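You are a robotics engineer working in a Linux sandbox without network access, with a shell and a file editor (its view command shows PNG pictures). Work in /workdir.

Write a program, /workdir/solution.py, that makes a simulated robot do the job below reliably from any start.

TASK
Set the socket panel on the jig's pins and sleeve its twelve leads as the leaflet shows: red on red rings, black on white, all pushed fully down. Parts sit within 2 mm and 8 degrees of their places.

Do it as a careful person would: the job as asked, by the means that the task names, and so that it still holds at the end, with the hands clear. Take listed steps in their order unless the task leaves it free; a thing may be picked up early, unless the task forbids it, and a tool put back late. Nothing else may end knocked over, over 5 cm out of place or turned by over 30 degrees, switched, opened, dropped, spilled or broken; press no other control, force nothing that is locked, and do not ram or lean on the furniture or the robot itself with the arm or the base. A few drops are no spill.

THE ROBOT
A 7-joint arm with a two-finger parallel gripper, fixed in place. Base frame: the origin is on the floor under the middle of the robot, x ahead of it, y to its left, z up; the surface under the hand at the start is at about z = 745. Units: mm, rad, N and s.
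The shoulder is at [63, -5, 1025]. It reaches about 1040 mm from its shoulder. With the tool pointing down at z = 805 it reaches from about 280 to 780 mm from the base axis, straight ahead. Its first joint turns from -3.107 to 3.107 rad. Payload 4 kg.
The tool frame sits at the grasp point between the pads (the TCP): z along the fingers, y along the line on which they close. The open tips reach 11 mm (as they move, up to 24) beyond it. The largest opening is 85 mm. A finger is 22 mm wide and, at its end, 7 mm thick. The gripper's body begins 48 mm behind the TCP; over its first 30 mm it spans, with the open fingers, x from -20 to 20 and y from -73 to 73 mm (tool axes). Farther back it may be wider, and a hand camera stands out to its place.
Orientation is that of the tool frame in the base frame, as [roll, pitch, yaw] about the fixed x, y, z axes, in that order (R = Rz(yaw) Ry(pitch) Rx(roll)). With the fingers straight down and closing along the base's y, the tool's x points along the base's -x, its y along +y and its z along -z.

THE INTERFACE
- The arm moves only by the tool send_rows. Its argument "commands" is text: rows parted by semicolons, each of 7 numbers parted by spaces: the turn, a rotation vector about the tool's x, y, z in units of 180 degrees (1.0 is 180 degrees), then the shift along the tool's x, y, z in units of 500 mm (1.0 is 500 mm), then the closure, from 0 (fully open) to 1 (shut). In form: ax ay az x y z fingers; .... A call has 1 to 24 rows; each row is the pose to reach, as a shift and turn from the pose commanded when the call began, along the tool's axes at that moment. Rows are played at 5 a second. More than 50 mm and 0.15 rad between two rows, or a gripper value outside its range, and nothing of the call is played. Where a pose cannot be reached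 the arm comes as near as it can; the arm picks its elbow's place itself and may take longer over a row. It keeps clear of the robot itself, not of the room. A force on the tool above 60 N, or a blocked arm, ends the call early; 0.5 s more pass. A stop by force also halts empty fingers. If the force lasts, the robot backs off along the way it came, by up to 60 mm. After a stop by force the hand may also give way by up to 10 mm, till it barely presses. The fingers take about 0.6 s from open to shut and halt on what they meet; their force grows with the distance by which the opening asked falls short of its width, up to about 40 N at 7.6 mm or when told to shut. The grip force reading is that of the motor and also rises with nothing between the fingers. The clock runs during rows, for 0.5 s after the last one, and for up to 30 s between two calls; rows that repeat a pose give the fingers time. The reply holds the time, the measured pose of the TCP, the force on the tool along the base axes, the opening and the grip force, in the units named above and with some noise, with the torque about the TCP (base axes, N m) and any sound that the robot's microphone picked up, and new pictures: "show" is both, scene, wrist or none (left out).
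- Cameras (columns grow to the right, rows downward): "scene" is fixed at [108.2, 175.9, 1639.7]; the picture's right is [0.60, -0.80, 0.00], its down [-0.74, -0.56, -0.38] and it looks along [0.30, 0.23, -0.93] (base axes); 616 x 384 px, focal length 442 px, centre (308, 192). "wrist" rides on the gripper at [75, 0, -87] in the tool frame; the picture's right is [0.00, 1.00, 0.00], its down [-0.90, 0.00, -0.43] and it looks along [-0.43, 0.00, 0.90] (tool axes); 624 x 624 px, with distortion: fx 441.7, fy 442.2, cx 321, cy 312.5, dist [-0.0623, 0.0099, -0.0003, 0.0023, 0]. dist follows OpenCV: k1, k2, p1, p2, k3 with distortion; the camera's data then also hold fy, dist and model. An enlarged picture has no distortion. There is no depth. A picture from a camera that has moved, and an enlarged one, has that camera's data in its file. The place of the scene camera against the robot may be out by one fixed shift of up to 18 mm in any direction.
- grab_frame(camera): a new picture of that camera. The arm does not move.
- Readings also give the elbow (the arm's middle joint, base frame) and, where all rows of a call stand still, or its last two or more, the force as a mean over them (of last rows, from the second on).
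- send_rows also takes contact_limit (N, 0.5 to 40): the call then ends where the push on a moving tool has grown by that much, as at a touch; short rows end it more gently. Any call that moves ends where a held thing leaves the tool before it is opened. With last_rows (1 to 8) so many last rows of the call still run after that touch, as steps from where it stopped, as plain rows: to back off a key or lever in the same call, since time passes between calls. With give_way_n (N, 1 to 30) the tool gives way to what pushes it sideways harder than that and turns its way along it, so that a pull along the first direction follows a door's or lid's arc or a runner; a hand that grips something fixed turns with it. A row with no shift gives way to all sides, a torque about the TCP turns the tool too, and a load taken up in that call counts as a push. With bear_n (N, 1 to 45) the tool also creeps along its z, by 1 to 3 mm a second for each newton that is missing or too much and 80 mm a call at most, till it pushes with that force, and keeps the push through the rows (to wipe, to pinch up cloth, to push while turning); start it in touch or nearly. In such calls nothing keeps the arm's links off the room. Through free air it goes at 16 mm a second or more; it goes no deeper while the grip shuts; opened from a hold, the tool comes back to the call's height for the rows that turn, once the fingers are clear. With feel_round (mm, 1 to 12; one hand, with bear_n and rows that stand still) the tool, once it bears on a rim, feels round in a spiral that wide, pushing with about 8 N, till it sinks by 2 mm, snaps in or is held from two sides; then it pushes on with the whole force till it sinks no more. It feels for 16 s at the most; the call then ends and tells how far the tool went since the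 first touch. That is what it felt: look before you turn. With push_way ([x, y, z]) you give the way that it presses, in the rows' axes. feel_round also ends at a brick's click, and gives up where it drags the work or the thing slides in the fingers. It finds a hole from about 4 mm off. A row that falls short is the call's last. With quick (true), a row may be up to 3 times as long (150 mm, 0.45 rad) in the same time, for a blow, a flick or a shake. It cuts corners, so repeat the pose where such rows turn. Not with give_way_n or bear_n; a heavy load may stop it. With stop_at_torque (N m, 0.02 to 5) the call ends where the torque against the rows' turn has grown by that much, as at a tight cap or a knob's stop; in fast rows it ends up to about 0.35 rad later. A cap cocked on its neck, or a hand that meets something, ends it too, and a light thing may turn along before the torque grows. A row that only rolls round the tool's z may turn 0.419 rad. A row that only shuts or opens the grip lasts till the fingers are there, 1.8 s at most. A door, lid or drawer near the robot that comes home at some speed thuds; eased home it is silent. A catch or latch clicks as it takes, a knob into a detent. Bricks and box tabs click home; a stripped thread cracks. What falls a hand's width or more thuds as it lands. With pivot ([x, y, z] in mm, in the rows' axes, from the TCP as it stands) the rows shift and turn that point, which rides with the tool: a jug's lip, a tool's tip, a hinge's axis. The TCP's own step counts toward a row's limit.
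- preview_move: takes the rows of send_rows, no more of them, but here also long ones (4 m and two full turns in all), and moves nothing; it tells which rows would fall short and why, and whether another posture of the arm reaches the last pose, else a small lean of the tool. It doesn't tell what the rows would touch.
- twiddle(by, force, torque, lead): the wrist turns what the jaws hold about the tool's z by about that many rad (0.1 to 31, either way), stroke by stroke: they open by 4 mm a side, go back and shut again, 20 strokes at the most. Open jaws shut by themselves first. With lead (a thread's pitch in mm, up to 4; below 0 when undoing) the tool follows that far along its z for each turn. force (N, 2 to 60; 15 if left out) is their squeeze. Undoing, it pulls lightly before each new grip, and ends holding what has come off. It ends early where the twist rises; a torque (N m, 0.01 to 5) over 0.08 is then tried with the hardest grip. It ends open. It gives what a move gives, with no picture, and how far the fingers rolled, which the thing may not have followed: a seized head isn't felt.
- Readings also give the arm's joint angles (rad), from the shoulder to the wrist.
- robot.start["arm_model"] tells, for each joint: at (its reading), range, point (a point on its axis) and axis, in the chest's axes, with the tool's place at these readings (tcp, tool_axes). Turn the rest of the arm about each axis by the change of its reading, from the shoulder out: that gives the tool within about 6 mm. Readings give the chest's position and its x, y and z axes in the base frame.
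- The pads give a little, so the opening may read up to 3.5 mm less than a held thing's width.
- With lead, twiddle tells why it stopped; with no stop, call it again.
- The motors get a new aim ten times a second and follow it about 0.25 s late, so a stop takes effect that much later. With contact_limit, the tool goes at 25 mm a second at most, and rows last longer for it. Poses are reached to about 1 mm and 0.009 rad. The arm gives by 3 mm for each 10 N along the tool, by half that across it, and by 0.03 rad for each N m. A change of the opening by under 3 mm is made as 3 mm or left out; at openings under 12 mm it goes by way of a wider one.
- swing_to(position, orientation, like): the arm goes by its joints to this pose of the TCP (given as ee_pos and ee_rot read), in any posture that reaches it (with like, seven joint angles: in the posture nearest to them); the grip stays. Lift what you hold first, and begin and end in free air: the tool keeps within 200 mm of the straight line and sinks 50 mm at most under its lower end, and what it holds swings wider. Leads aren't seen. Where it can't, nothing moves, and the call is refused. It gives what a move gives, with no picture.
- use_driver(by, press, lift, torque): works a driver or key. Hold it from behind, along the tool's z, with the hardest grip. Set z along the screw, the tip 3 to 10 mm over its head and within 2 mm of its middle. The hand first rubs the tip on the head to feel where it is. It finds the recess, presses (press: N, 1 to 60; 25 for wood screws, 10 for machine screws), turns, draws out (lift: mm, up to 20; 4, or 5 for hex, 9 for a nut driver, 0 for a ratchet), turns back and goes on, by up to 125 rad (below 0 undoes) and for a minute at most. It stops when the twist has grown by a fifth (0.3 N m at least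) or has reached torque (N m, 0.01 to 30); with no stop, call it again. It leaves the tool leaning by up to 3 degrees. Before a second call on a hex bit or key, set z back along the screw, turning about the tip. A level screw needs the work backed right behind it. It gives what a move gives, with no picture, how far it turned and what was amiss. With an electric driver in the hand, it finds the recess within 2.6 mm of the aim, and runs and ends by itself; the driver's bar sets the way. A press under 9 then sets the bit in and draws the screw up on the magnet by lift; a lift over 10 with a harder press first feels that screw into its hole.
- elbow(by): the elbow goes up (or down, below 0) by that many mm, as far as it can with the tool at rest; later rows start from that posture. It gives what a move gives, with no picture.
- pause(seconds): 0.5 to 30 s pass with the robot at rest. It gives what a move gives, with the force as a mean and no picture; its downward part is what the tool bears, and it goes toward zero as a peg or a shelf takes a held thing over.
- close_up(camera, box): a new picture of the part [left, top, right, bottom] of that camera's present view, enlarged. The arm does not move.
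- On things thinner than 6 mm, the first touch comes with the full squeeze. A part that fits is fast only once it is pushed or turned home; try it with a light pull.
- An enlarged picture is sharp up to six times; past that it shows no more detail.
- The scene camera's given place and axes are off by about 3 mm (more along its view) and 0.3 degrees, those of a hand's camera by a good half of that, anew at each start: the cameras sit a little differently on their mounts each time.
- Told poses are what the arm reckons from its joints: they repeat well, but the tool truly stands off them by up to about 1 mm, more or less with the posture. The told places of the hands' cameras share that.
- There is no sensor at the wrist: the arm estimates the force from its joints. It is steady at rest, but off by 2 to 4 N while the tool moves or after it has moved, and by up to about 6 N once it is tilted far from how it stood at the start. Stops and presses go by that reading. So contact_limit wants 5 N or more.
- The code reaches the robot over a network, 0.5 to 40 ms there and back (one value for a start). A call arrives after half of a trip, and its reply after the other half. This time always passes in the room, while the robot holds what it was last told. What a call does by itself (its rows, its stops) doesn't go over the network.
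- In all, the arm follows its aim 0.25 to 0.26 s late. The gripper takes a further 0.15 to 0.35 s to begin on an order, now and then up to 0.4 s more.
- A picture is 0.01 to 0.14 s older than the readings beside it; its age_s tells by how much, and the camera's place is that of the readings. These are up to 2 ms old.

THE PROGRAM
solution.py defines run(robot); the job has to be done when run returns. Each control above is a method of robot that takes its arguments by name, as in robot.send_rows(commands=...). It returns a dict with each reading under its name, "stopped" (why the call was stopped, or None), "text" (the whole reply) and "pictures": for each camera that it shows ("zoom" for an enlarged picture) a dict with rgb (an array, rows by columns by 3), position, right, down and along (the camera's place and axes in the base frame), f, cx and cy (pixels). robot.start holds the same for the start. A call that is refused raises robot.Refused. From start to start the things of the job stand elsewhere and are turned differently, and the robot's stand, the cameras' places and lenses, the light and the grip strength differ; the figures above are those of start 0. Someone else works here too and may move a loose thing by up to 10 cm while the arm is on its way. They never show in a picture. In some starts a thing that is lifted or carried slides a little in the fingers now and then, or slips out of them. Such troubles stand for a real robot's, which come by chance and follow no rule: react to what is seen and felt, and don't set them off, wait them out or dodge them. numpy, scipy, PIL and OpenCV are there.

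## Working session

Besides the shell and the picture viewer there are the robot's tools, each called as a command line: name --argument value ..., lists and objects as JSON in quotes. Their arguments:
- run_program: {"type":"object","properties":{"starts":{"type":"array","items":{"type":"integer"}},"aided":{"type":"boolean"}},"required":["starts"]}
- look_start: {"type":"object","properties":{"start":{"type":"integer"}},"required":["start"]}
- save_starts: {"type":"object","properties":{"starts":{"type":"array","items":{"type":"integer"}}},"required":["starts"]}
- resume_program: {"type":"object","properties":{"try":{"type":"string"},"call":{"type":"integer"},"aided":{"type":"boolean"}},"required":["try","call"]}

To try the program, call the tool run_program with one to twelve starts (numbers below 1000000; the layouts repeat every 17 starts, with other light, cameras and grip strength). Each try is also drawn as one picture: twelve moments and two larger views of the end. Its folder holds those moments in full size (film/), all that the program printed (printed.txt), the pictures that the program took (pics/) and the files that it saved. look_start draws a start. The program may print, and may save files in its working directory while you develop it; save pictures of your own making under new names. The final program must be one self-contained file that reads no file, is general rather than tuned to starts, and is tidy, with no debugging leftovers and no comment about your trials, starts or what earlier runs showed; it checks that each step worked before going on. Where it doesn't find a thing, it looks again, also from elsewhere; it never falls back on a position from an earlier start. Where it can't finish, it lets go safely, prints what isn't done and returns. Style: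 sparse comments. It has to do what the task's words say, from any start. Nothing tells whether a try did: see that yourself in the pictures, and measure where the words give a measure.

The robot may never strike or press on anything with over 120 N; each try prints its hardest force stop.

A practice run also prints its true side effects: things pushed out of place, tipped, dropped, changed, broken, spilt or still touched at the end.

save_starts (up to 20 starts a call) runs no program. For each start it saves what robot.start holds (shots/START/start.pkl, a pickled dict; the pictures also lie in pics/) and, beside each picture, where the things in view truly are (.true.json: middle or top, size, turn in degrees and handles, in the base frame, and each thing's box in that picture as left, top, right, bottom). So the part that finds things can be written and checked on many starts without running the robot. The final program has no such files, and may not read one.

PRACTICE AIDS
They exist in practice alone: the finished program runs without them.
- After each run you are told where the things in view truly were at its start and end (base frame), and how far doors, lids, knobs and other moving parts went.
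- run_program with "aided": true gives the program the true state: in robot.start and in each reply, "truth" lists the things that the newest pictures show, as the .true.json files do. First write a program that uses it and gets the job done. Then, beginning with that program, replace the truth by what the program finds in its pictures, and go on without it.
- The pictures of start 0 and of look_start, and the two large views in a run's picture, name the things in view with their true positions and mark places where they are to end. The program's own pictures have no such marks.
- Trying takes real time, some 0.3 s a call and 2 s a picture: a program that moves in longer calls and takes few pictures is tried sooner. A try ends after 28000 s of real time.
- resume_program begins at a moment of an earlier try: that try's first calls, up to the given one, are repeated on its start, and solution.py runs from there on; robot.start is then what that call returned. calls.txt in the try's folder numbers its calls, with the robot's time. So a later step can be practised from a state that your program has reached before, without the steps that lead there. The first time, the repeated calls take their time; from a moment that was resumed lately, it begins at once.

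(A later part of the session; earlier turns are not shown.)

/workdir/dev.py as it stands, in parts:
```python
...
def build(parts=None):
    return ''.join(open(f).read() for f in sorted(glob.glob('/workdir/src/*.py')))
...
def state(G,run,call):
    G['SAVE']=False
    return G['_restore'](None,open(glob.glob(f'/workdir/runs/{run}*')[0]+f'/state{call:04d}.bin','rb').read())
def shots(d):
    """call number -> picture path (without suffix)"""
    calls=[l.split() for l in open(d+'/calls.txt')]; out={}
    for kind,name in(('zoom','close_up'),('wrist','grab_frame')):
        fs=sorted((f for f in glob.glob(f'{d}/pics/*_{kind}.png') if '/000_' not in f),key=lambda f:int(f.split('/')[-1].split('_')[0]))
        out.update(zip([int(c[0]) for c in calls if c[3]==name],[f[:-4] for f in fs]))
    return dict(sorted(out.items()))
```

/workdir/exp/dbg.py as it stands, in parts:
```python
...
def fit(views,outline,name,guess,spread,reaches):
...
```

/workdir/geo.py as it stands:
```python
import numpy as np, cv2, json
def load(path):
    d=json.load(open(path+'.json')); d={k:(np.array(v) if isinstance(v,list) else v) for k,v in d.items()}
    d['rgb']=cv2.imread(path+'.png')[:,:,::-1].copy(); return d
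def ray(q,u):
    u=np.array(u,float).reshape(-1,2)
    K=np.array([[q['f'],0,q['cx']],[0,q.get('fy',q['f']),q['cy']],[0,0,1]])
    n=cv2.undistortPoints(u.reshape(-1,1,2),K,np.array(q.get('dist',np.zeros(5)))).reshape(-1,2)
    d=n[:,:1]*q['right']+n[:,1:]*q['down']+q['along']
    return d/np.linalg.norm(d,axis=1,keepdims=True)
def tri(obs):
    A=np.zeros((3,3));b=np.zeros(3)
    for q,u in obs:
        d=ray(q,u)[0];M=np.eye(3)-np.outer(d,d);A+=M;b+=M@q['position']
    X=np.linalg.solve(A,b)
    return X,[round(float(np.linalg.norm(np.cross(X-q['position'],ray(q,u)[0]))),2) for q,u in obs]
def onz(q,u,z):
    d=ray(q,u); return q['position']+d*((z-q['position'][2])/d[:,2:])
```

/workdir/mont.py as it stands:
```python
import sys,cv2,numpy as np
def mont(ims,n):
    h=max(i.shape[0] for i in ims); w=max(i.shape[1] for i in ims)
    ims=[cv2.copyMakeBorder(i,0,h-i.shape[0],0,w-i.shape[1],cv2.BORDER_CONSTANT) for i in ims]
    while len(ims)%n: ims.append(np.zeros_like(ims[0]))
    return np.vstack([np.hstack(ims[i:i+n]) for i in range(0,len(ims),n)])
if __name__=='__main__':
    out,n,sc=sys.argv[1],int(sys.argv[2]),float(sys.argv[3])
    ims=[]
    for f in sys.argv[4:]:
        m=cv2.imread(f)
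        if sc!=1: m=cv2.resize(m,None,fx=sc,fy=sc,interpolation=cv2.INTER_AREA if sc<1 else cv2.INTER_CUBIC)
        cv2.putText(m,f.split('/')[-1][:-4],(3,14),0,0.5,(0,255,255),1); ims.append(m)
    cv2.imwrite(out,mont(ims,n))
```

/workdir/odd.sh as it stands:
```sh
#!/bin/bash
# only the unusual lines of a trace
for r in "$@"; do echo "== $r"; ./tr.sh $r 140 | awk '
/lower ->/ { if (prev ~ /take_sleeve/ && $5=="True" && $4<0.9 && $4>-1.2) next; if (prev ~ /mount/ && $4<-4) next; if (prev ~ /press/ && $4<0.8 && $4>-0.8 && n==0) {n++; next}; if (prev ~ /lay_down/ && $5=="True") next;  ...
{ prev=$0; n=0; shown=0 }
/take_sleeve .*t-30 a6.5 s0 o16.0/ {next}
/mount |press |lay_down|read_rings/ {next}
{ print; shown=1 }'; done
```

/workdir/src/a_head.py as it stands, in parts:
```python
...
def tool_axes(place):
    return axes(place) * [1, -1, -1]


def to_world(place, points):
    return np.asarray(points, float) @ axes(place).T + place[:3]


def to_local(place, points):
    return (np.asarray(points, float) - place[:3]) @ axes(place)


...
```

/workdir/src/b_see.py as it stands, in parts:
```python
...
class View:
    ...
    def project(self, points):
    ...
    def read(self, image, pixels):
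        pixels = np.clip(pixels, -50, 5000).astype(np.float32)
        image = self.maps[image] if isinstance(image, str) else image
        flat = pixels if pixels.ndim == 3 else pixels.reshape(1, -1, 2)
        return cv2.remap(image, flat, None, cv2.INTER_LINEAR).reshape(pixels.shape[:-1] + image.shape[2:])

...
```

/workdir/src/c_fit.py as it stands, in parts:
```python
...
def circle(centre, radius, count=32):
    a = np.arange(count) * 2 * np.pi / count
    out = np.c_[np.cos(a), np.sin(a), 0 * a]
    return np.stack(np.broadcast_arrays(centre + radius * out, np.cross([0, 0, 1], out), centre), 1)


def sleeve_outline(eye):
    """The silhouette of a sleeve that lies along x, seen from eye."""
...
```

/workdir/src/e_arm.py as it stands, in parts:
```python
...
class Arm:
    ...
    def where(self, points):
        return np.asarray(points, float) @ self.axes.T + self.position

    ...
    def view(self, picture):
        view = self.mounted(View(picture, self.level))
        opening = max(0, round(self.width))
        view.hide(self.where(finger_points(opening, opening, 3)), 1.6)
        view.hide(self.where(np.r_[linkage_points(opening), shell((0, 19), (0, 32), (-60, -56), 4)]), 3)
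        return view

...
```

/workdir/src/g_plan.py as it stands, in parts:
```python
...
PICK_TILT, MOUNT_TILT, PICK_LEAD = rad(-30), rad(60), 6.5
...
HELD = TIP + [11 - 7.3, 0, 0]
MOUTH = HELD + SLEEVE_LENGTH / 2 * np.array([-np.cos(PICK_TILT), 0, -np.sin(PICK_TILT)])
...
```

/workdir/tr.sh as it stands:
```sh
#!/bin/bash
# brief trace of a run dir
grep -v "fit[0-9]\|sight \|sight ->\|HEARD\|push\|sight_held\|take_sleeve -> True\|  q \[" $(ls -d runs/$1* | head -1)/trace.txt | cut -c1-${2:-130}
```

View /tmp/o.png

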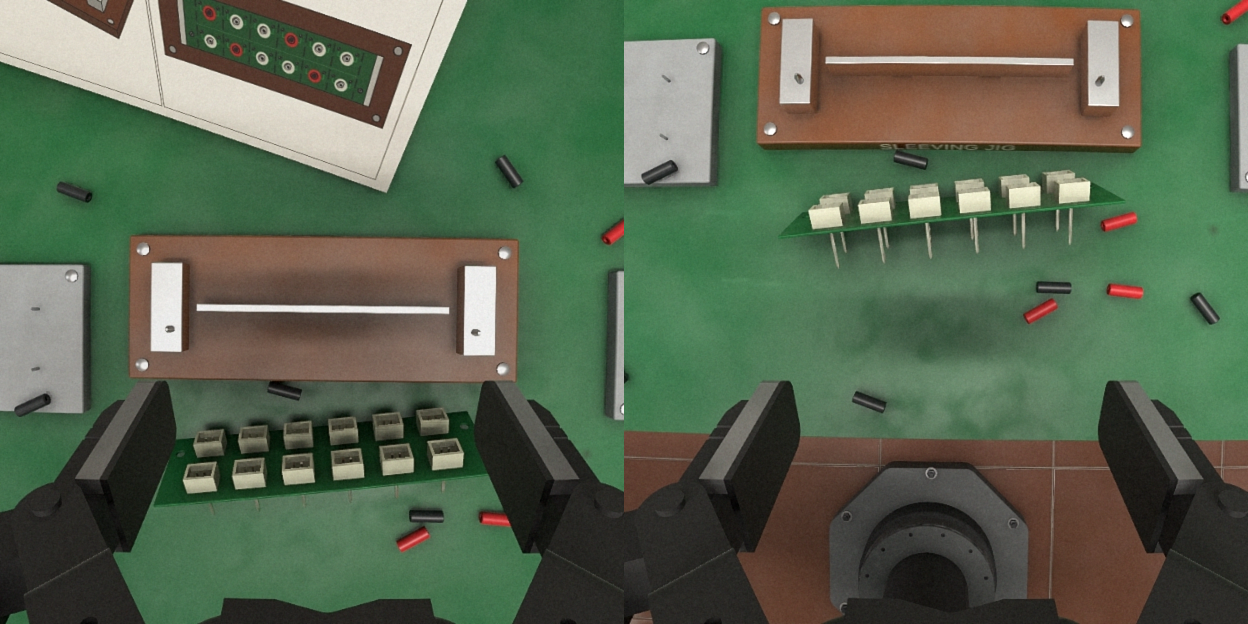

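```bash
cd /workdir && cat src/*.py exp/dbg.py > solution.py && python -m pyflakes solution.py 2>/dev/null | head
```

```text
(no output)
```

run_program --starts '[234,232,227,225,229,226]'

```text
start 234: the program ran to its end; ended at 1133 s after 932 calls; force stops 0; side effects: none; picture: runs/045_start234/film.png
truly, at the start (base frame, mm): twelve-up socket panel middle [315.0, 331.0, 763.0], turned 134.0 degrees; long black sleeve middle [203.0, 600.0, 749.0], turned -78.0 degrees; long black sleeve middle [418.0, 373.0, 761.0], turned -40.0 degrees; long black sleeve middle [410.0, 516.0, 749.0], turned -45.0 degrees; long black sleeve middle [494.0, 118.0, 749.0], turned 55.0 degrees; long black sleeve middle [482.0, 340.0, 761.0], turned 63.0 degrees; long black sleeve middle [193.0, 364.0, 749.0], turned -131.0 degrees; long black sleeve middle [381.0, 200.0, 749.0], turned -154.0 degrees; long black sleeve middle [443.0, 337.0, 761.0], turned 154.0 degrees; long red sleeve middle [515.0, 311.0, 761.0], turned -55.0 degrees; long red sleeve middle [639.0, 342.0, 749.0], turned 45.0 degrees; long red sleeve middle [722.0, 191.0, 749.0], turned -172.0 degrees; long red sleeve middle [571.0, 351.0, 749.0], turned -115.0 degrees
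truly, at the end (base frame, mm): 
Trouble: there is no way for the arm.
Trouble: there is no way for the arm.
Trouble: there is no way for the arm.
Trouble: there is no way for the arm.
Trouble: there is no way for the arm.
Trouble: there is no way for the arm.
Trouble: there is no way for the arm.
Trouble: there is no way for the arm.
Trouble: there is no way for the arm.
Trouble: there is no way for the arm.
Trouble: there is no way for the arm.
Trouble: there is no way for the arm.
Trouble: there is no way for the arm.
Trouble: there is no way for the arm.
Trouble: there is no way for the arm.
Trouble: there is no way for the arm.

start 232: the program ran to its end; ended at 868 s after 569 calls; force stops 0; side effects: none; picture: runs/045_start232/film.png
truly, at the start (base frame, mm): twelve-up socket panel middle [476.0, 383.0, 763.0], turned -44.0 degrees; long black sleeve middle [297.0, 518.0, 749.0], turned 121.0 degrees; long black sleeve middle [346.0, 505.0, 749.0], turned -151.0 degrees; long black sleeve middle [247.0, 610.0, 749.0], turned 57.0 degrees; long black sleeve middle [481.0, 453.0, 749.0], turned -156.0 degrees; long black sleeve middle [435.0, 558.0, 759.0], turned 82.0 degrees; long black sleeve middle [717.0, 385.0, 749.0], turned -157.0 degrees; long black sleeve middle [526.0, 241.0, 749.0], turned -7.0 degrees; long red sleeve middle [609.0, 214.0, 749.0], turned -6.0 degrees; long red sleeve middle [610.0, 297.0, 749.0], turned -27.0 degrees; long red sleeve middle [547.0, 489.0, 761.0], turned 131.0 degrees; long red sleeve middle [685.0, 247.0, 759.0], turned 57.0 degrees
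truly, at the end (base frame, mm):

start 227: the program ran to its end; ended at 3492 s after 2126 calls; force stops 0; side effects: none; picture: runs/045_start227/film.png
truly, at the start (base frame, mm): twelve-up socket panel middle [384.0, 446.0, 763.0], turned -42.0 degrees; long black sleeve middle [256.0, 503.0, 749.0], turned -6.0 degrees; long black sleeve middle [474.0, 460.0, 749.0], turned -170.0 degrees; long black sleeve middle [547.0, 273.0, 749.0], turned 174.0 degrees; long black sleeve middle [360.0, 375.0, 749.0], turned 25.0 degrees; long black sleeve middle [483.0, 508.0, 761.0], turned -59.0 degrees; long black sleeve middle [367.0, 563.0, 759.0], turned 70.0 degrees; long black sleeve middle [523.0, 476.0, 761.0], turned 90.0 degrees; long black sleeve middle [570.0, 425.0, 760.0], turned 171.0 degrees; long red sleeve middle [518.0, 315.0, 749.0], turned -141.0 degrees; long red sleeve middle [545.0, 348.0, 749.0], turned 62.0 degrees; long red sleeve middle [695.0, 390.0, 749.0], turned -97.0 degrees; long red sleeve middle [572.0, 480.0, 761.0], turned -110.0 degrees
truly, at the end (base frame, mm): twelve-up socket panel middle [532.0, 483.0, 779.0], turned -45.0 degrees; long black sleeve middle [568.0, 427.0, 783.0], turned -92.0 degrees; long black sleeve middle [587.0, 446.0, 783.0], turned -35.0 degrees; long black sleeve middle [532.0, 464.0, 783.0], turned -71.0 degrees; long black sleeve middle [513.0, 519.0, 783.0], turned -52.0 degrees; long black sleeve middle [568.0, 464.0, 783.0], turned 159.0 degrees; long black sleeve middle [477.0, 520.0, 783.0], turned -43.0 degrees; long black sleeve middle [513.0, 483.0, 783.0], turned 9.0 degrees; long black sleeve middle [532.0, 501.0, 783.0], turned 153.0 degrees; long red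 sleeve middle [495.0, 501.0, 783.0], turned -94.0 degrees; long red sleeve middle [550.0, 483.0, 783.0], turned 159.0 degrees; long red sleeve middle [495.0, 538.0, 783.0], turned 157.0 degrees; long red sleeve middle [550.0, 446.0, 783.0], turned -40.0 degrees; leaflet middle [602.0, 736.0, 878.0], turned -64.0 degrees
Trouble: a red sleeve could not be put on.
Trouble: a red sleeve could not be put on.
Trouble: a red sleeve could not be put on.
Trouble: a red sleeve could not be put on.
Trouble: a red sleeve could not be put on.
Trouble: a red sleeve could not be put on.
Trouble: a red sleeve could not be put on.
Trouble: a red sleeve could not be put on.
Trouble: a red sleeve could not be put on.
Trouble: a red sleeve could not be put on.
Trouble: a red sleeve could not be put on.
Trouble: a red sleeve could not be put on.

start 225: the program ran to its end; ended at 962 s after 624 calls; force stops 0; side effects: none; picture: runs/045_start225/film.png
truly, at the start (base frame, mm): twelve-up socket panel middle [450.0, 243.0, 763.0], turned -46.0 degrees; long black sleeve middle [109.0, 552.0, 749.0], turned 39.0 degrees; long black sleeve middle [243.0, 736.0, 749.0], turned 6.0 degrees; long black sleeve middle [191.0, 658.0, 748.0], turned -18.0 degrees; long black sleeve middle [348.0, 404.0, 749.0], turned 174.0 degrees; long black sleeve middle [175.0, 688.0, 749.0], turned -51.0 degrees; long black sleeve middle [149.0, 559.0, 749.0], turned -8.0 degrees; long black sleeve middle [239.0, 547.0, 759.0], turned -98.0 degrees; long black sleeve middle [379.0, 608.0, 749.0], turned 110.0 degrees; long red sleeve middle [372.0, 373.0, 749.0], turned 45.0 degrees; long red sleeve middle [457.0, 523.0, 749.0], turned 21.0 degrees; long red sleeve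 middle [411.0, 554.0, 748.0], turned -126.0 degrees; long red sleeve middle [487.0, 122.0, 749.0], turned -27.0 degrees
truly, at the end (base frame, mm): 
Trouble: the arm was stopped: stopped in row 17: the held thing left the tool; the command
Trouble: the arm was stopped: stopped in row 15: the held thing left the tool; the command

start 229: the program ran to its end; ended at 1099 s after 696 calls; force stops 0; side effects: none; picture: runs/045_start229/film.png
truly, at the start (base frame, mm): twelve-up socket panel middle [310.0, 354.0, 763.0], turned 151.0 degrees; long black sleeve middle [352.0, 613.0, 749.0], turned -10.0 degrees; long black sleeve middle [309.0, 464.0, 749.0], turned 88.0 degrees; long black sleeve middle [329.0, 491.0, 761.0], turned -152.0 degrees; long black sleeve middle [427.0, 361.0, 748.0], turned -114.0 degrees; long black sleeve middle [379.0, 389.0, 749.0], turned 119.0 degrees; long black sleeve middle [510.0, 414.0, 761.0], turned -56.0 degrees; long black sleeve middle [319.0, 760.0, 749.0], turned -132.0 degrees; long black sleeve middle [282.0, 740.0, 749.0], turned -116.0 degrees; long red sleeve middle [570.0, 400.0, 749.0], turned 79.0 degrees; long red sleeve middle [642.0, 301.0, 749.0], turned 137.0 degrees; long red sleeve middle [433.0, 234.0, 749.0], turned -59.0 degrees; long red sleeve middle [722.0, 278.0, 749.0], turned -99.0 degrees
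truly, at the end (base frame, mm): 
Trouble: the arm was stopped: stopped in row 14: the held thing left the tool; the command

start 226: the program ran to its end; ended at 887 s after 573 calls; force stops 0; side effects: none; picture: runs/045_start226/film.png
truly, at the start (base frame, mm): twelve-up socket panel middle [481.0, 209.0, 763.0], turned -16.0 degrees; long black sleeve middle [178.0, 441.0, 749.0], turned 62.0 degrees; long black sleeve middle [384.0, 329.0, 749.0], turned 174.0 degrees; long black sleeve middle [499.0, 414.0, 761.0], turned 177.0 degrees; long black sleeve middle [268.0, 384.0, 749.0], turned 98.0 degrees; long black sleeve middle [438.0, 462.0, 761.0], turned -149.0 degrees; long black sleeve middle [199.0, 464.0, 748.0], turned 24.0 degrees; long black sleeve middle [287.0, 442.0, 749.0], turned 159.0 degrees; long black sleeve middle [313.0, 518.0, 759.0], turned -180.0 degrees; long red sleeve middle [516.0, 481.0, 749.0], turned -155.0 degrees; long red sleeve middle [677.0, 155.0, 749.0], turned 142.0 degrees; long red sleeve middle [371.0, 505.0, 748.0], turned -160.0 degrees; long red sleeve middle [640.0, 387.0, 749.0], turned 116.0 degrees; leaflet middle [610.0, 621.0, 878.0], turned -39.0 degrees
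truly, at the end (base frame, mm): 
Trouble: the arm was stopped: stopped in row 6: the held thing left the tool; the commande
```

```bash
cd /workdir && ./odd.sh 045_start234 | tail -40 | cut -c1-170; grep -c . runs/045_start234/trace.txt; grep -m6 "PREVIEW" runs/045_start234/trace.txt
```

```text
   PREVIEW  17: joint 7 at its end (1 is at the shoulder); short by 0.0 mm and 0.279 rad; another posture of the arm reac [ 0.4   0.76 -0.31
   PREVIEW  18: joint 6, 7 at its end (1 is at the shoulder); short by 1.0 mm and 0.297 rad; another posture of the arm r [ 0.4   0.76 -0.31
Trouble: there is no way for the arm.
[1126s #899] stand_clear
[1128s #900] check_leads
   PREVIEW  17: joint 6, 7 at its end (1 is at the shoulder); short by 1.0 mm and 0.192 rad; another posture of the arm r [ 0.4   0.76 -0.31
   PREVIEW  17: joint 7 at its end (1 is at the shoulder); short by 2.0 mm and 0.192 rad; another posture of the arm reac [ 0.4   0.76 -0.31
   PREVIEW  17: joint 6, 7 at its end (1 is at the shoulder); short by 3.0 mm and 0.314 rad; another posture of the arm r [ 0.4   0.76 -0.31
   PREVIEW  17: joint 7 at its end (1 is at the shoulder); short by 0.0 mm and 0.279 rad; another posture of the arm reac [ 0.4   0.76 -0.31
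   PREVIEW  18: joint 6, 7 at its end (1 is at the shoulder); short by 2.0 mm and 0.279 rad; another posture of the arm r [ 0.4   0.76 -0.31
   PREVIEW  17: joint 6, 7 at its end (1 is at the shoulder); short by 1.0 mm and 0.192 rad; another posture of the arm r [ 0.4   0.76 -0.31
   PREVIEW  17: joint 7 at its end (1 is at the shoulder); short by 2.0 mm and 0.192 rad; another posture of the arm reac [ 0.4   0.76 -0.31
   PREVIEW  17: joint 6, 7 at its end (1 is at the shoulder); short by 3.0 mm and 0.314 rad; another posture of the arm r [ 0.4   0.76 -0.31
   PREVIEW  17: joint 7 at its end (1 is at the shoulder); short by 0.0 mm and 0.279 rad; another posture of the arm reac [ 0.4   0.76 -0.31
   PREVIEW  18: joint 6, 7 at its end (1 is at the shoulder); short by 2.0 mm and 0.279 rad; another posture of the arm r [ 0.4   0.76 -0.31
   PREVIEW  17: joint 6, 7 at its end (1 is at the shoulder); short by 1.0 mm and 0.192 rad; another posture of the arm r [ 0.4   0.76 -0.31
   PREVIEW  17: joint 7 at its end (1 is at the shoulder); short by 2.0 mm and 0.192 rad; another posture of the arm reac [ 0.4   0.76 -0.31
   PREVIEW  17: joint 6, 7 at its end (1 is at the shoulder); short by 3.0 mm and 0.314 rad; another posture of the arm r [ 0.4   0.76 -0.31
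   PREVIEW  17: joint 7 at its end (1 is at the shoulder); short by 0.0 mm and 0.279 rad; another posture of the arm reac [ 0.4   0.76 -0.31
   PREVIEW  18: joint 6, 7 at its end (1 is at the shoulder); short by 2.0 mm and 0.279 rad; another posture of the arm r [ 0.4   0.76 -0.31
Trouble: there is no way for the arm.
[1128s #915] stand_clear
[1131s #916] check_leads
   PREVIEW  17: joint 7 at its end (1 is at the shoulder); short by 1.0 mm and 0.192 rad; another posture of the arm reac [ 0.4   0.76 -0.31
   PREVIEW  17: joint 7 at its end (1 is at the shoulder); short by 2.0 mm and 0.192 rad; another posture of the arm reac [ 0.4   0.76 -0.31
   PREVIEW  17: joint 6, 7 at its end (1 is at the shoulder); short by 3.0 mm and 0.314 rad; another posture of the arm r [ 0.4   0.76 -0.31
   PREVIEW  17: joint 7 at its end (1 is at the shoulder); short by 1.0 mm and 0.279 rad; another posture of the arm reac [ 0.4   0.76 -0.31
   PREVIEW  18: joint 6, 7 at its end (1 is at the shoulder); short by 2.0 mm and 0.279 rad; another posture of the arm r [ 0.4   0.76 -0.31
   PREVIEW  17: joint 7 at its end (1 is at the shoulder); short by 1.0 mm and 0.192 rad; another posture of the arm reac [ 0.4   0.76 -0.31
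   PREVIEW  17: joint 7 at its end (1 is at the shoulder); short by 2.0 mm and 0.192 rad; another posture of the arm reac [ 0.4   0.76 -0.31
   PREVIEW  17: joint 6, 7 at its end (1 is at the shoulder); short by 3.0 mm and 0.314 rad; another posture of the arm r [ 0.4   0.76 -0.31
   PREVIEW  17: joint 7 at its end (1 is at the shoulder); short by 1.0 mm and 0.279 rad; another posture of the arm reac [ 0.4   0.76 -0.31
   PREVIEW  18: joint 6, 7 at its end (1 is at the shoulder); short by 2.0 mm and 0.279 rad; another posture of the arm r [ 0.4   0.76 -0.31
   PREVIEW  17: joint 7 at its end (1 is at the shoulder); short by 1.0 mm and 0.192 rad; another posture of the arm reac [ 0.4   0.76 -0.31
   PREVIEW  17: joint 7 at its end (1 is at the shoulder); short by 2.0 mm and 0.192 rad; another posture of the arm reac [ 0.4   0.76 -0.31
   PREVIEW  17: joint 6, 7 at its end (1 is at the shoulder); short by 3.0 mm and 0.314 rad; another posture of the arm r [ 0.4   0.76 -0.31
   PREVIEW  17: joint 7 at its end (1 is at the shoulder); short by 1.0 mm and 0.279 rad; another posture of the arm reac [ 0.4   0.76 -0.31
   PREVIEW  18: joint 6, 7 at its end (1 is at the shoulder); short by 2.0 mm and 0.279 rad; another posture of the arm r [ 0.4   0.76 -0.31
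Trouble: there is no way for the arm.
[1131s #931] stand_clear
629
   PREVIEW  17: joint 7 at its end (1 is at the shoulder); short by 2.0 mm and 0.209 rad; another posture of the arm reac [ 0.4   0.79 -0.3   1.44  0.27  0.96  0.8 ]
   PREVIEW  17: joint 6, 7 at its end (1 is at the shoulder); short by 2.0 mm and 0.192 rad; another posture of the arm r [ 0.4   0.79 -0.3   1.44  0.27  0.96  0.8 ]
   PREVIEW  17: joint 6, 7 at its end (1 is at the shoulder); short by 3.0 mm and 0.332 rad; another posture of the arm r [ 0.4   0.79 -0.3   1.44  0.27  0.96  0.8 ]
   PREVIEW  17: joint 7 at its end (1 is at the shoulder); short by 1.0 mm and 0.279 rad; another posture of the arm reac [ 0.4   0.79 -0.3   1.44  0.27  0.96  0.8 ]
   PREVIEW  18: joint 6, 7 at its end (1 is at the shoulder); short by 2.0 mm and 0.297 rad; another posture of the arm r [ 0.4   0.79 -0.3   1.44  0.27  0.96  0.8 ]
   PREVIEW  17: joint 7 at its end (1 is at the shoulder); short by 2.0 mm and 0.209 rad; another posture of the arm reac [ 0.4   0.79 -0.3   1.44  0.27  0.96  0.8 ]
```

```bash
cd /workdir && grep -n -m3 -A14 " mount " runs/045_start227/trace.txt | cut -c1-170; for r in 232 225 229 226; do grep "check_leads ->" runs/045_start$r/trace.txt | tail -1; done
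```

```text
99:[395s #213] mount 1 red
100-   q [-0.23, 1.38, -1.12, 1.56, 0.09, 0.41, 1.48] planned [0.33, 1.01, -0.0, 1.59, -1.44, 1.03, 2.5]
101- [400s #215] sight_held red
102-    fit24 red 0.95 [513.42, 458.22, 820.19, 1.7, 1.57] moved [0.02, 0.13, 1.09, 0.0, -0.01]
103-   sight_held -> ([-3.97, 0.02, 28.31],1.05) w 7.2
104-   fit25 ring 0.90 [532.52, 481.78, 772.77, 5.5, 0.0] moved [-0.01, 0.2, -0.26, 0.0, 0.0]
105- lower -> h -6.11 False off 0.24 0.31 w 7.2
106-   fit26 ring 0.96 [532.12, 481.97, 772.7, 5.49, 0.0] moved [0.0, 0.05, -0.08, 0.0, 0.0]
107-[412s #225] take_sleeve red[471.3, 342.2, 748.5, 2.9] G(turn0 t-30 a6.5 s0 o16.0 m4.5)
108- [420s #229] sight red[471.3, 342.2, 748.5, 2.9]
109-    fit27 red 1.00 [471.77, 343.55, 748.5, 2.86, 0.0] moved [-0.0, 0.0, 0.0, -0.0, 0.0]
110-   sight -> [471.77, 343.55, 748.5, 2.86, 0.0] w 16.0
111- lower -> h 0.02 True off 0.18 -0.51 w 16.0
112-  take_sleeve -> True w 6.8
113:[433s #238] mount 4 red
114-   q [-0.32, 1.36, -1.07, 1.51, -0.04, 0.55, 1.65] planned [0.21, 1.02, -0.0, 1.54, -1.33, 1.1, 2.48]
115- [440s #241] sight_held red
116-    fit28 red 0.28 [544.94, 398.38, 815.92, 1.7, 1.2] moved [1.4, -0.31, -1.73, 0.0, -0.38]
117- [440s #242] lay_down
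118-  lower -> h 0.02 True off 0.06 -0.19 w 6.8
119-[455s #250] take_sleeve red[544.4, 347.8, 748.5, 2.6] G(turn0 t-30 a6.5 s0 o16.0 m4.5)
120- [457s #252] sight red[544.4, 347.8, 748.5, 2.6]
121-    fit29 red 1.00 [546.53, 348.24, 748.5, 2.64, 0.0] moved [-0.01, 0.01, 0.0, -0.0, 0.0]
122-   sight -> [546.53, 348.24, 748.5, 2.64, 0.0] w 16.0
123- lower -> h 0.03 True off 0.08 -0.04 w 16.0
124-  take_sleeve -> True w 7.2
125:[470s #261] mount 4 red
126-   q [-0.31, 1.34, -1.04, 1.51, -0.1, 0.56, 1.69] planned [0.21, 1.02, -0.0, 1.54, -1.33, 1.1, 2.48]
127- [476s #264] sight_held red
128-    fit30 red 0.64 [543.58, 398.76, 817.1, 1.7, 1.24] moved [0.35, -0.28, -0.76, 0.0, -0.33]
129- [476s #265] lay_down
130-  lower -> h 0.18 True off -0.40 0.18 w 7.2
131-[491s #273] take_sleeve red[451.2, 402.6, 748.5, 2.9] G(turn0 t-30 a6.5 s0 o16.0 m4.5)
132- [492s #275] sight red[451.2, 402.6, 748.5, 2.9]
133-    fit31 red 1.00 [451.97, 403.29, 748.5, 2.88, 0.0] moved [-0.0, -0.0, 0.0, 0.0, 0.0]
134-   sight -> [451.97, 403.29, 748.5, 2.88, 0.0] w 16.0
135- lower -> h 0.13 True off -0.01 -0.49 w 16.0
136-  take_sleeve -> True w 6.8
137-[505s #284] mount 4 red
138-   q [-0.31, 1.34, -1.03, 1.52, -0.11, 0.55, 1.7] planned [0.21, 1.02, -0.0, 1.54, -1.33, 1.1, 2.48]
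139- [512s #287] sight_held red
  check_leads -> [0, 1, 2, 3, 4, 5, 6, 7, 8, 9, 10, 11] [0, 1, 2, 3, 4, 5, 6, 7, 8, 9, 10, 11]
  check_leads -> [0, 1, 2, 3, 4, 5, 6, 7, 8, 9, 10, 11] [0, 1, 2, 3, 4, 5, 6, 7, 8, 9, 10, 11]
  check_leads -> [0, 1, 2, 3, 4, 5, 6, 7, 8, 9, 10, 11] [0, 1, 2, 3, 4, 5, 6, 7, 8, 9, 10, 11]
  check_leads -> [0, 1, 2, 3, 4, 5, 6, 7, 8, 9, 10, 11] [0, 1, 2, 3, 4, 5, 6, 7, 8, 9, 10, 11]
```

```bash
cd /workdir && cd runs/045_start227 && python ../../mont.py /tmp/o.png 4 0.55 fit024.jpg fit028.jpg fit030.jpg fit032.jpg; cd ../..; grep -n -m1 -B22 "PREVIEW" runs/045_start234/trace.txt | grep -v "fit[0-9]" | cut -c1-150; grep -n -m1 -A3 "no way" runs/045_start234/trace.txt | cut -c1-100
```

```text
321- [1058s #642] push 793.22
322-   HEARD ['heard: snap'] snap
323-   push -> True w 0.0
324-[1064s #646] press 8
326- lower -> h 0.26 True off 0.05 -0.65 w 0.0
327- [1070s #652] push 793.38
328-   HEARD ['heard: snap'] snap
329-   push -> True w 0.0
330-[1074s #655] press 10
332- lower -> h -0.22 True off 0.26 -0.51 w 0.0
333- [1080s #661] push 793.58
334-   HEARD ['heard: snap'] snap
335-   push -> True w 0.0
336-[1087s #666] press 11
338- lower -> h 0.02 True off -0.10 -0.10 w 0.0
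339- [1093s #672] push 793.54
340-   HEARD ['heard: snap'] snap
341-   push -> True w 0.0
342-[1099s #676] check_leads
343:   PREVIEW  17: joint 7 at its end (1 is at the shoulder); short by 2.0 mm and 0.209 rad; another posture of the arm reac [ 0.4   0.79 -0.3   1.44
358:Trouble: there is no way for the arm.
359-[1099s #691] stand_clear
360-[1101s #692] check_leads
361-   PREVIEW  17: joint 7 at its end (1 is at the shoulder); short by 2.0 mm and 0.209 rad; anothe
```

View /tmp/o.png

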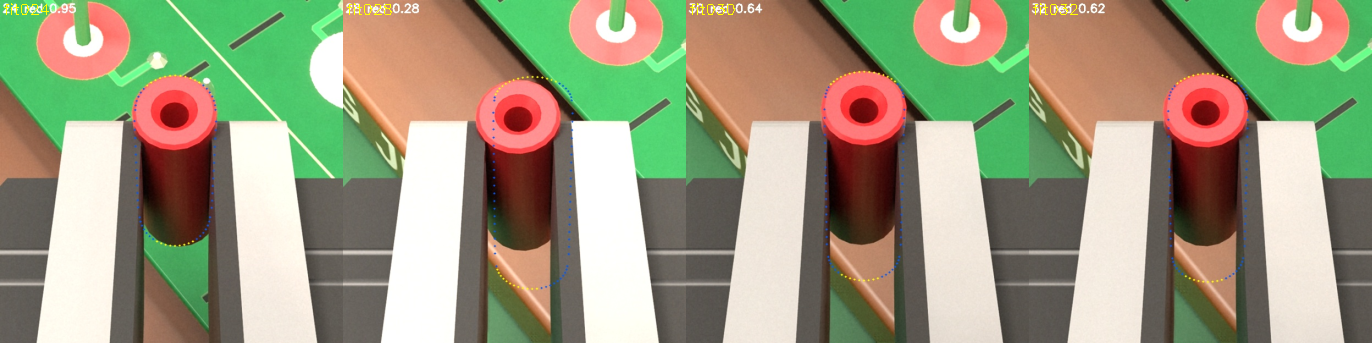

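```bash
cd /workdir && cat > t28.py <<'E'
# held-sleeve fit over stored pictures, with candidate maps
from dev import *
import re
exec(build()+open('exp/dbg.py').read()); P=builtins.print
items=[]
for d in sorted(glob.glob('runs/03[457]_*')+glob.glob('runs/045_*')):
    if not os.path.exists(d+'/trace.txt'): continue
    ev=[(int(m[1]),m[2]) for m in re.finditer(r'^ +\[\d+s #(\d+)\] sight_held (\w+)',open(d+'/trace.txt').read(),re.M)]
    sts=sorted(int(f[-8:-4]) for f in glob.glob(d+'/state*.bin')); S=shots(d)
    if not ev: continue
    job=state(globals(),d[5:],sts[-1]); a=job.arm
    ev=[e for e in ev if e[1]=='red'][:9]+[e for e in ev if e[1]=='black'][:8]
    for c,col in ev:
        if c+1 in S: items.append((d[5:],c,col,a,S[c+1]))
maps={'old':lambda v,c:v.maps[c],'sum':lambda v,c:v.maps[c]-(0.5*v.rgb[...,1]/v.level if c=='red' else 0),
      'logg':lambda v,c:v.maps[c]-0.3*np.log(v.rgb[...,1]/v.level+0.1) if c=='red' else v.maps['black']-v.maps['green']}
R={k:[] for k in maps}
for run,c,col,a,f in items:
    a.place=np.array([500,0,820,0,MOUNT_TILT]); a.position=a.place[:3]; a.axes=tool_axes(a.place); a.width=7
    v=a.view(load(f)); guess=np.r_[a.where(HELD),0,a.place[4]-PICK_TILT]
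    for k,m in maps.items():
        p,s=fit([v],sleeve_outline,m(v,col).astype(np.float32),guess,[0.4,0.4,1.5,0,0.1],(3,1.5,0.8,0.4))
        mouth=(to_world(p,[-10,0,0])-a.position)@a.axes; R[k].append((s,*(mouth-MOUTH),p[4]-guess[4]))
for col in('red','black'):
    I=[i for i,x in enumerate(items) if x[2]==col]
    for k in maps:
        r=np.array(R[k])[I]; bad=(r[:,0]<0.7)|(abs(r[:,4])>0.12)
        P(col,k,len(I),'bad',bad.sum(),'mean',r[~bad].mean(0),'sd',r[~bad].std(0),[(items[I[j]][0][-8:],items[I[j]][1],round(float(r[j,0]),2),round(float(r[j,4]),2)) for j in np.where(bad)[0]][:6])
E
python t28.py
```

```text
red old 70 bad 10 mean [ 0.99  0.5   0.08 -0.27 -0.  ] sd [0.03 0.59 0.05 0.21 0.01] [('5_start1', 263, 0.5, 0.03), ('start215', 262, 0.0, 0.0), ('start227', 241, 0.28, -0.38), ('start227', 264, 0.64, -0.33), ('start227', 287, 0.58, -0.32), ('start227', 310, 0.64, -0.35)]
red sum 70 bad 1 mean [ 0.97  0.49  0.1  -0.24 -0.  ] sd [0.07 0.61 0.09 0.29 0.02] [('start215', 262, 0.0, 0.0)]
red logg 70 bad 5 mean [ 0.97  0.51  0.09 -0.28 -0.01] sd [0.06 0.62 0.05 0.24 0.01] [('start215', 262, 0.0, 0.0), ('start227', 241, 0.68, -0.01), ('start227', 310, 0.23, 0.07), ('start227', 350, 0.26, 0.01), ('start227', 419, 0.61, 0.0)]
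black old 112 bad 8 mean [ 0.98  0.4   0.09 -0.21 -0.  ] sd [0.04 0.67 0.07 0.37 0.02] [('5_start2', 414, 0.83, 0.14), ('5_start3', 444, 0.89, 0.12), ('start218', 550, 0.83, 0.14), ('start225', 329, 0.79, 0.14), ('start226', 390, 0.78, 0.13), ('start227', 1788, 0.79, 0.13)]
black sum 112 bad 8 mean [ 0.98  0.4   0.09 -0.21 -0.  ] sd [0.04 0.67 0.07 0.37 0.02] [('5_start2', 414, 0.83, 0.14), ('5_start3', 444, 0.89, 0.12), ('start218', 550, 0.83, 0.14), ('start225', 329, 0.79, 0.14), ('start226', 390, 0.78, 0.13), ('start227', 1788, 0.79, 0.13)]
black logg 112 bad 4 mean [ 0.98  0.49  0.09 -0.28 -0.01] sd [0.03 0.7  0.05 0.3  0.01] [('start225', 329, 0.79, 0.14), ('start226', 339, 0.83, 0.12), ('start232', 303, 0.83, 0.13), ('start234', 483, 0.78, 0.12)]
```

```bash
cd /workdir && cat >> t28.py <<'E'
out=[]
for i,(run,c,col,a,f) in enumerate(items):
    if (run[-8:],c) in [('5_start2',414),('start225',329),('start226',339),('start234',483),('start227',241),('start227',310)]:
        v=a.view(load(f)); guess=np.r_[a.where(HELD),0,a.place[4]-PICK_TILT]; im=bgr(v)
        for k,cl in (('sum',(0,255,255)),('logg',(255,0,255))):
            p,s=fit([v],sleeve_outline,maps[k](v,col).astype(np.float32),guess,[0.4,0.4,1.5,0,0.1],(3,1.5,0.8,0.4))
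            for u in v.project(to_world(p,sleeve_outline(to_local(p,v.centre))[:,0])): cv2.circle(im,(int(u[0]),int(u[1])),2,cl,-1)
        out.append(im[80:540,190:440])
cv2.imwrite('/tmp/o.png',mont(out,6))
E
python t28.py >/dev/null
```

```text
(no output)
```

View /tmp/o.png

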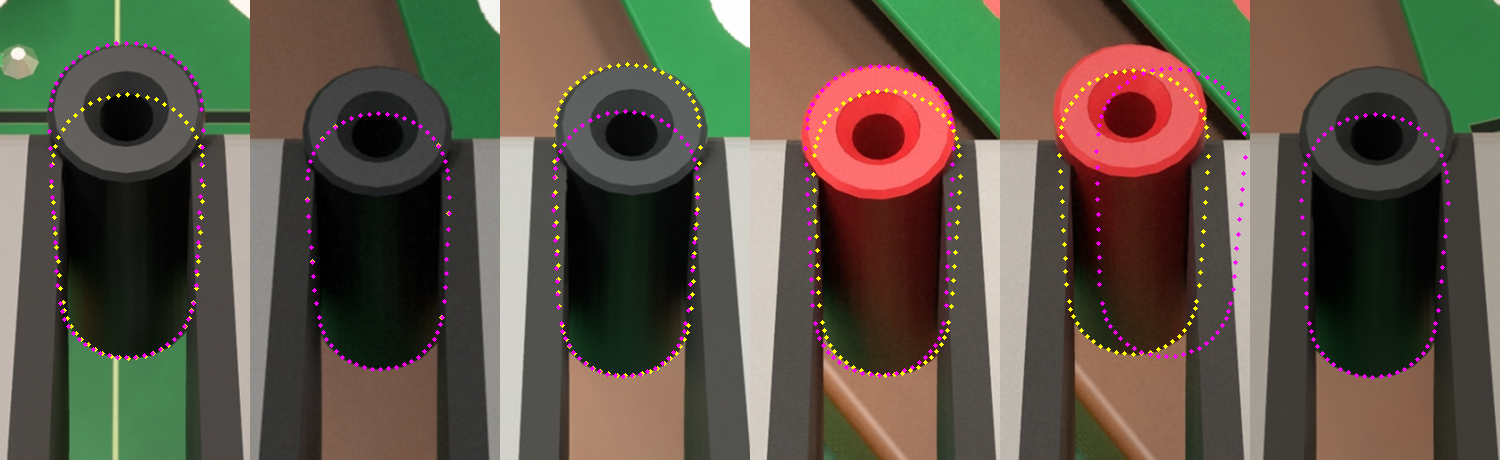

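```bash
cd /workdir && python - <<'E'
s=open('t28.py').read()
a=s.index("maps={")
open('t29.py','w').write(s[:a]+'''
R=[]
for run,c,col,a,f in items:
    a.place=np.array([500,0,820,0,MOUNT_TILT]); a.position=a.place[:3]; a.axes=tool_axes(a.place); a.width=7
    v=a.view(load(f)); guess=np.r_[a.where(HELD),0,a.place[4]-PICK_TILT]; row=[]
    for m in (v.maps[col],(v.maps[col]-0.5*v.rgb[...,1]/v.level).astype(np.float32)):
      for sh,re_ in ((0,(3,1.5,0.8,0.4)),(0.5,(1,0.8,0.4)),(2,(1,0.8,0.4)),(-1,(1,0.8,0.4))):
        g=np.r_[a.where(HELD+[sh,0,0]),guess[3:]]
        p,s=fit([v],sleeve_outline,m,g,[0.4,0.4,1.5,0,0.1],re_)
        mouth=(to_world(p,[-10,0,0])-a.position)@a.axes; row.append((s,*(mouth-MOUTH),p[4]-guess[4]))
    R.append(row)
R=np.array(R)
for col in('red','black'):
    I=[i for i,x in enumerate(items) if x[2]==col]
    for use in ([0],[4],[5],[4,5],[5,6,7],[4,5,6,7],[0,1,4,5],range(8)):
        q=R[I][:,list(use)]; r=q[np.arange(len(q)),q[:,:,0].argmax(1)]; bad=(r[:,0]<0.85)|(abs(r[:,4])>0.06)
        P(col,use,'bad',bad.sum(),'sd',r[~bad].std(0),[(items[I[j]][0][-5:],items[I[j]][1],round(float(r[j,0]),2),round(float(r[j,4]),2)) for j in np.where(bad)[0]][:4])
''')
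E
python t29.py
```

```text
red [0] bad 10 sd [0.03 0.59 0.05 0.21 0.01] [('tart1', 263, 0.5, 0.03), ('rt215', 262, 0.0, 0.0), ('rt227', 241, 0.28, -0.38), ('rt227', 264, 0.64, -0.33)]
red [4] bad 6 sd [0.03 0.62 0.05 0.24 0.01] [('rt215', 262, 0.0, 0.0), ('rt227', 241, 0.74, 0.06), ('rt227', 310, 0.7, 0.08), ('rt227', 350, 0.73, -0.02)]
red [5] bad 8 sd [0.03 0.61 0.06 0.23 0.01] [('rt215', 262, 0.0, 0.0), ('rt227', 241, 0.8, -0.02), ('rt227', 264, 0.84, 0.05), ('rt227', 287, 0.78, -0.02)]
red [4, 5] bad 6 sd [0.03 0.61 0.05 0.23 0.01] [('rt215', 262, 0.0, 0.0), ('rt227', 241, 0.8, -0.02), ('rt227', 310, 0.7, 0.08), ('rt227', 350, 0.73, -0.02)]
red [5, 6, 7] bad 7 sd [0.03 0.6  0.05 0.23 0.01] [('rt215', 262, 0.0, 0.0), ('rt227', 241, 0.8, -0.02), ('rt227', 287, 0.78, -0.02), ('rt227', 310, 0.84, -0.01)]
red [4, 5, 6, 7] bad 6 sd [0.03 0.61 0.05 0.23 0.01] [('rt215', 262, 0.0, 0.0), ('rt227', 241, 0.8, -0.02), ('rt227', 310, 0.84, -0.01), ('rt227', 350, 0.73, -0.02)]
red [0, 1, 4, 5] bad 6 sd [0.03 0.62 0.05 0.24 0.01] [('rt215', 262, 0.0, 0.0), ('rt227', 241, 0.8, -0.02), ('rt227', 310, 0.7, 0.08), ('rt227', 350, 0.73, -0.02)]
red range(0, 8) bad 6 sd [0.03 0.61 0.05 0.23 0.01] [('rt215', 262, 0.0, 0.0), ('rt227', 241, 0.8, -0.02), ('rt227', 310, 0.84, -0.01), ('rt227', 350, 0.73, -0.02)]
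black [0] bad 14 sd [0.03 0.66 0.05 0.3  0.01] [('tart2', 414, 0.83, 0.14), ('tart3', 295, 0.84, 0.07), ('tart3', 321, 0.94, 0.07), ('tart3', 399, 0.89, 0.08)]
black [4] bad 10 sd [0.03 0.67 0.05 0.3  0.01] [('tart3', 295, 0.84, 0.07), ('tart3', 399, 0.89, 0.08), ('tart3', 444, 0.89, 0.12), ('rt218', 550, 0.83, 0.14)]
black [5] bad 5 sd [0.03 0.62 0.05 0.27 0.01] [('tart2', 334, 0.56, 0.02), ('tart3', 444, 0.89, 0.12), ('rt229', 426, 0.89, 0.07), ('rt232', 226, 0.84, -0.01)]
black [4, 5] bad 3 sd [0.03 0.67 0.05 0.31 0.01] [('tart3', 444, 0.89, 0.12), ('rt232', 226, 0.84, -0.01), ('rt232', 278, 0.84, -0.02)]
black [5, 6, 7] bad 2 sd [0.03 0.64 0.05 0.29 0.01] [('rt232', 226, 0.89, 0.07), ('rt232', 278, 0.94, 0.07)]
black [4, 5, 6, 7] bad 2 sd [0.03 0.67 0.05 0.34 0.01] [('rt232', 226, 0.89, 0.07), ('rt232', 278, 0.94, 0.07)]
black [0, 1, 4, 5] bad 3 sd [0.03 0.66 0.05 0.3  0.01] [('tart3', 444, 0.89, 0.12), ('rt232', 226, 0.84, -0.01), ('rt232', 278, 0.84, -0.02)]
black range(0, 8) bad 2 sd [0.03 0.67 0.05 0.35 0.01] [('rt232', 226, 0.9, 0.07), ('rt232', 278, 0.94, 0.07)]
```

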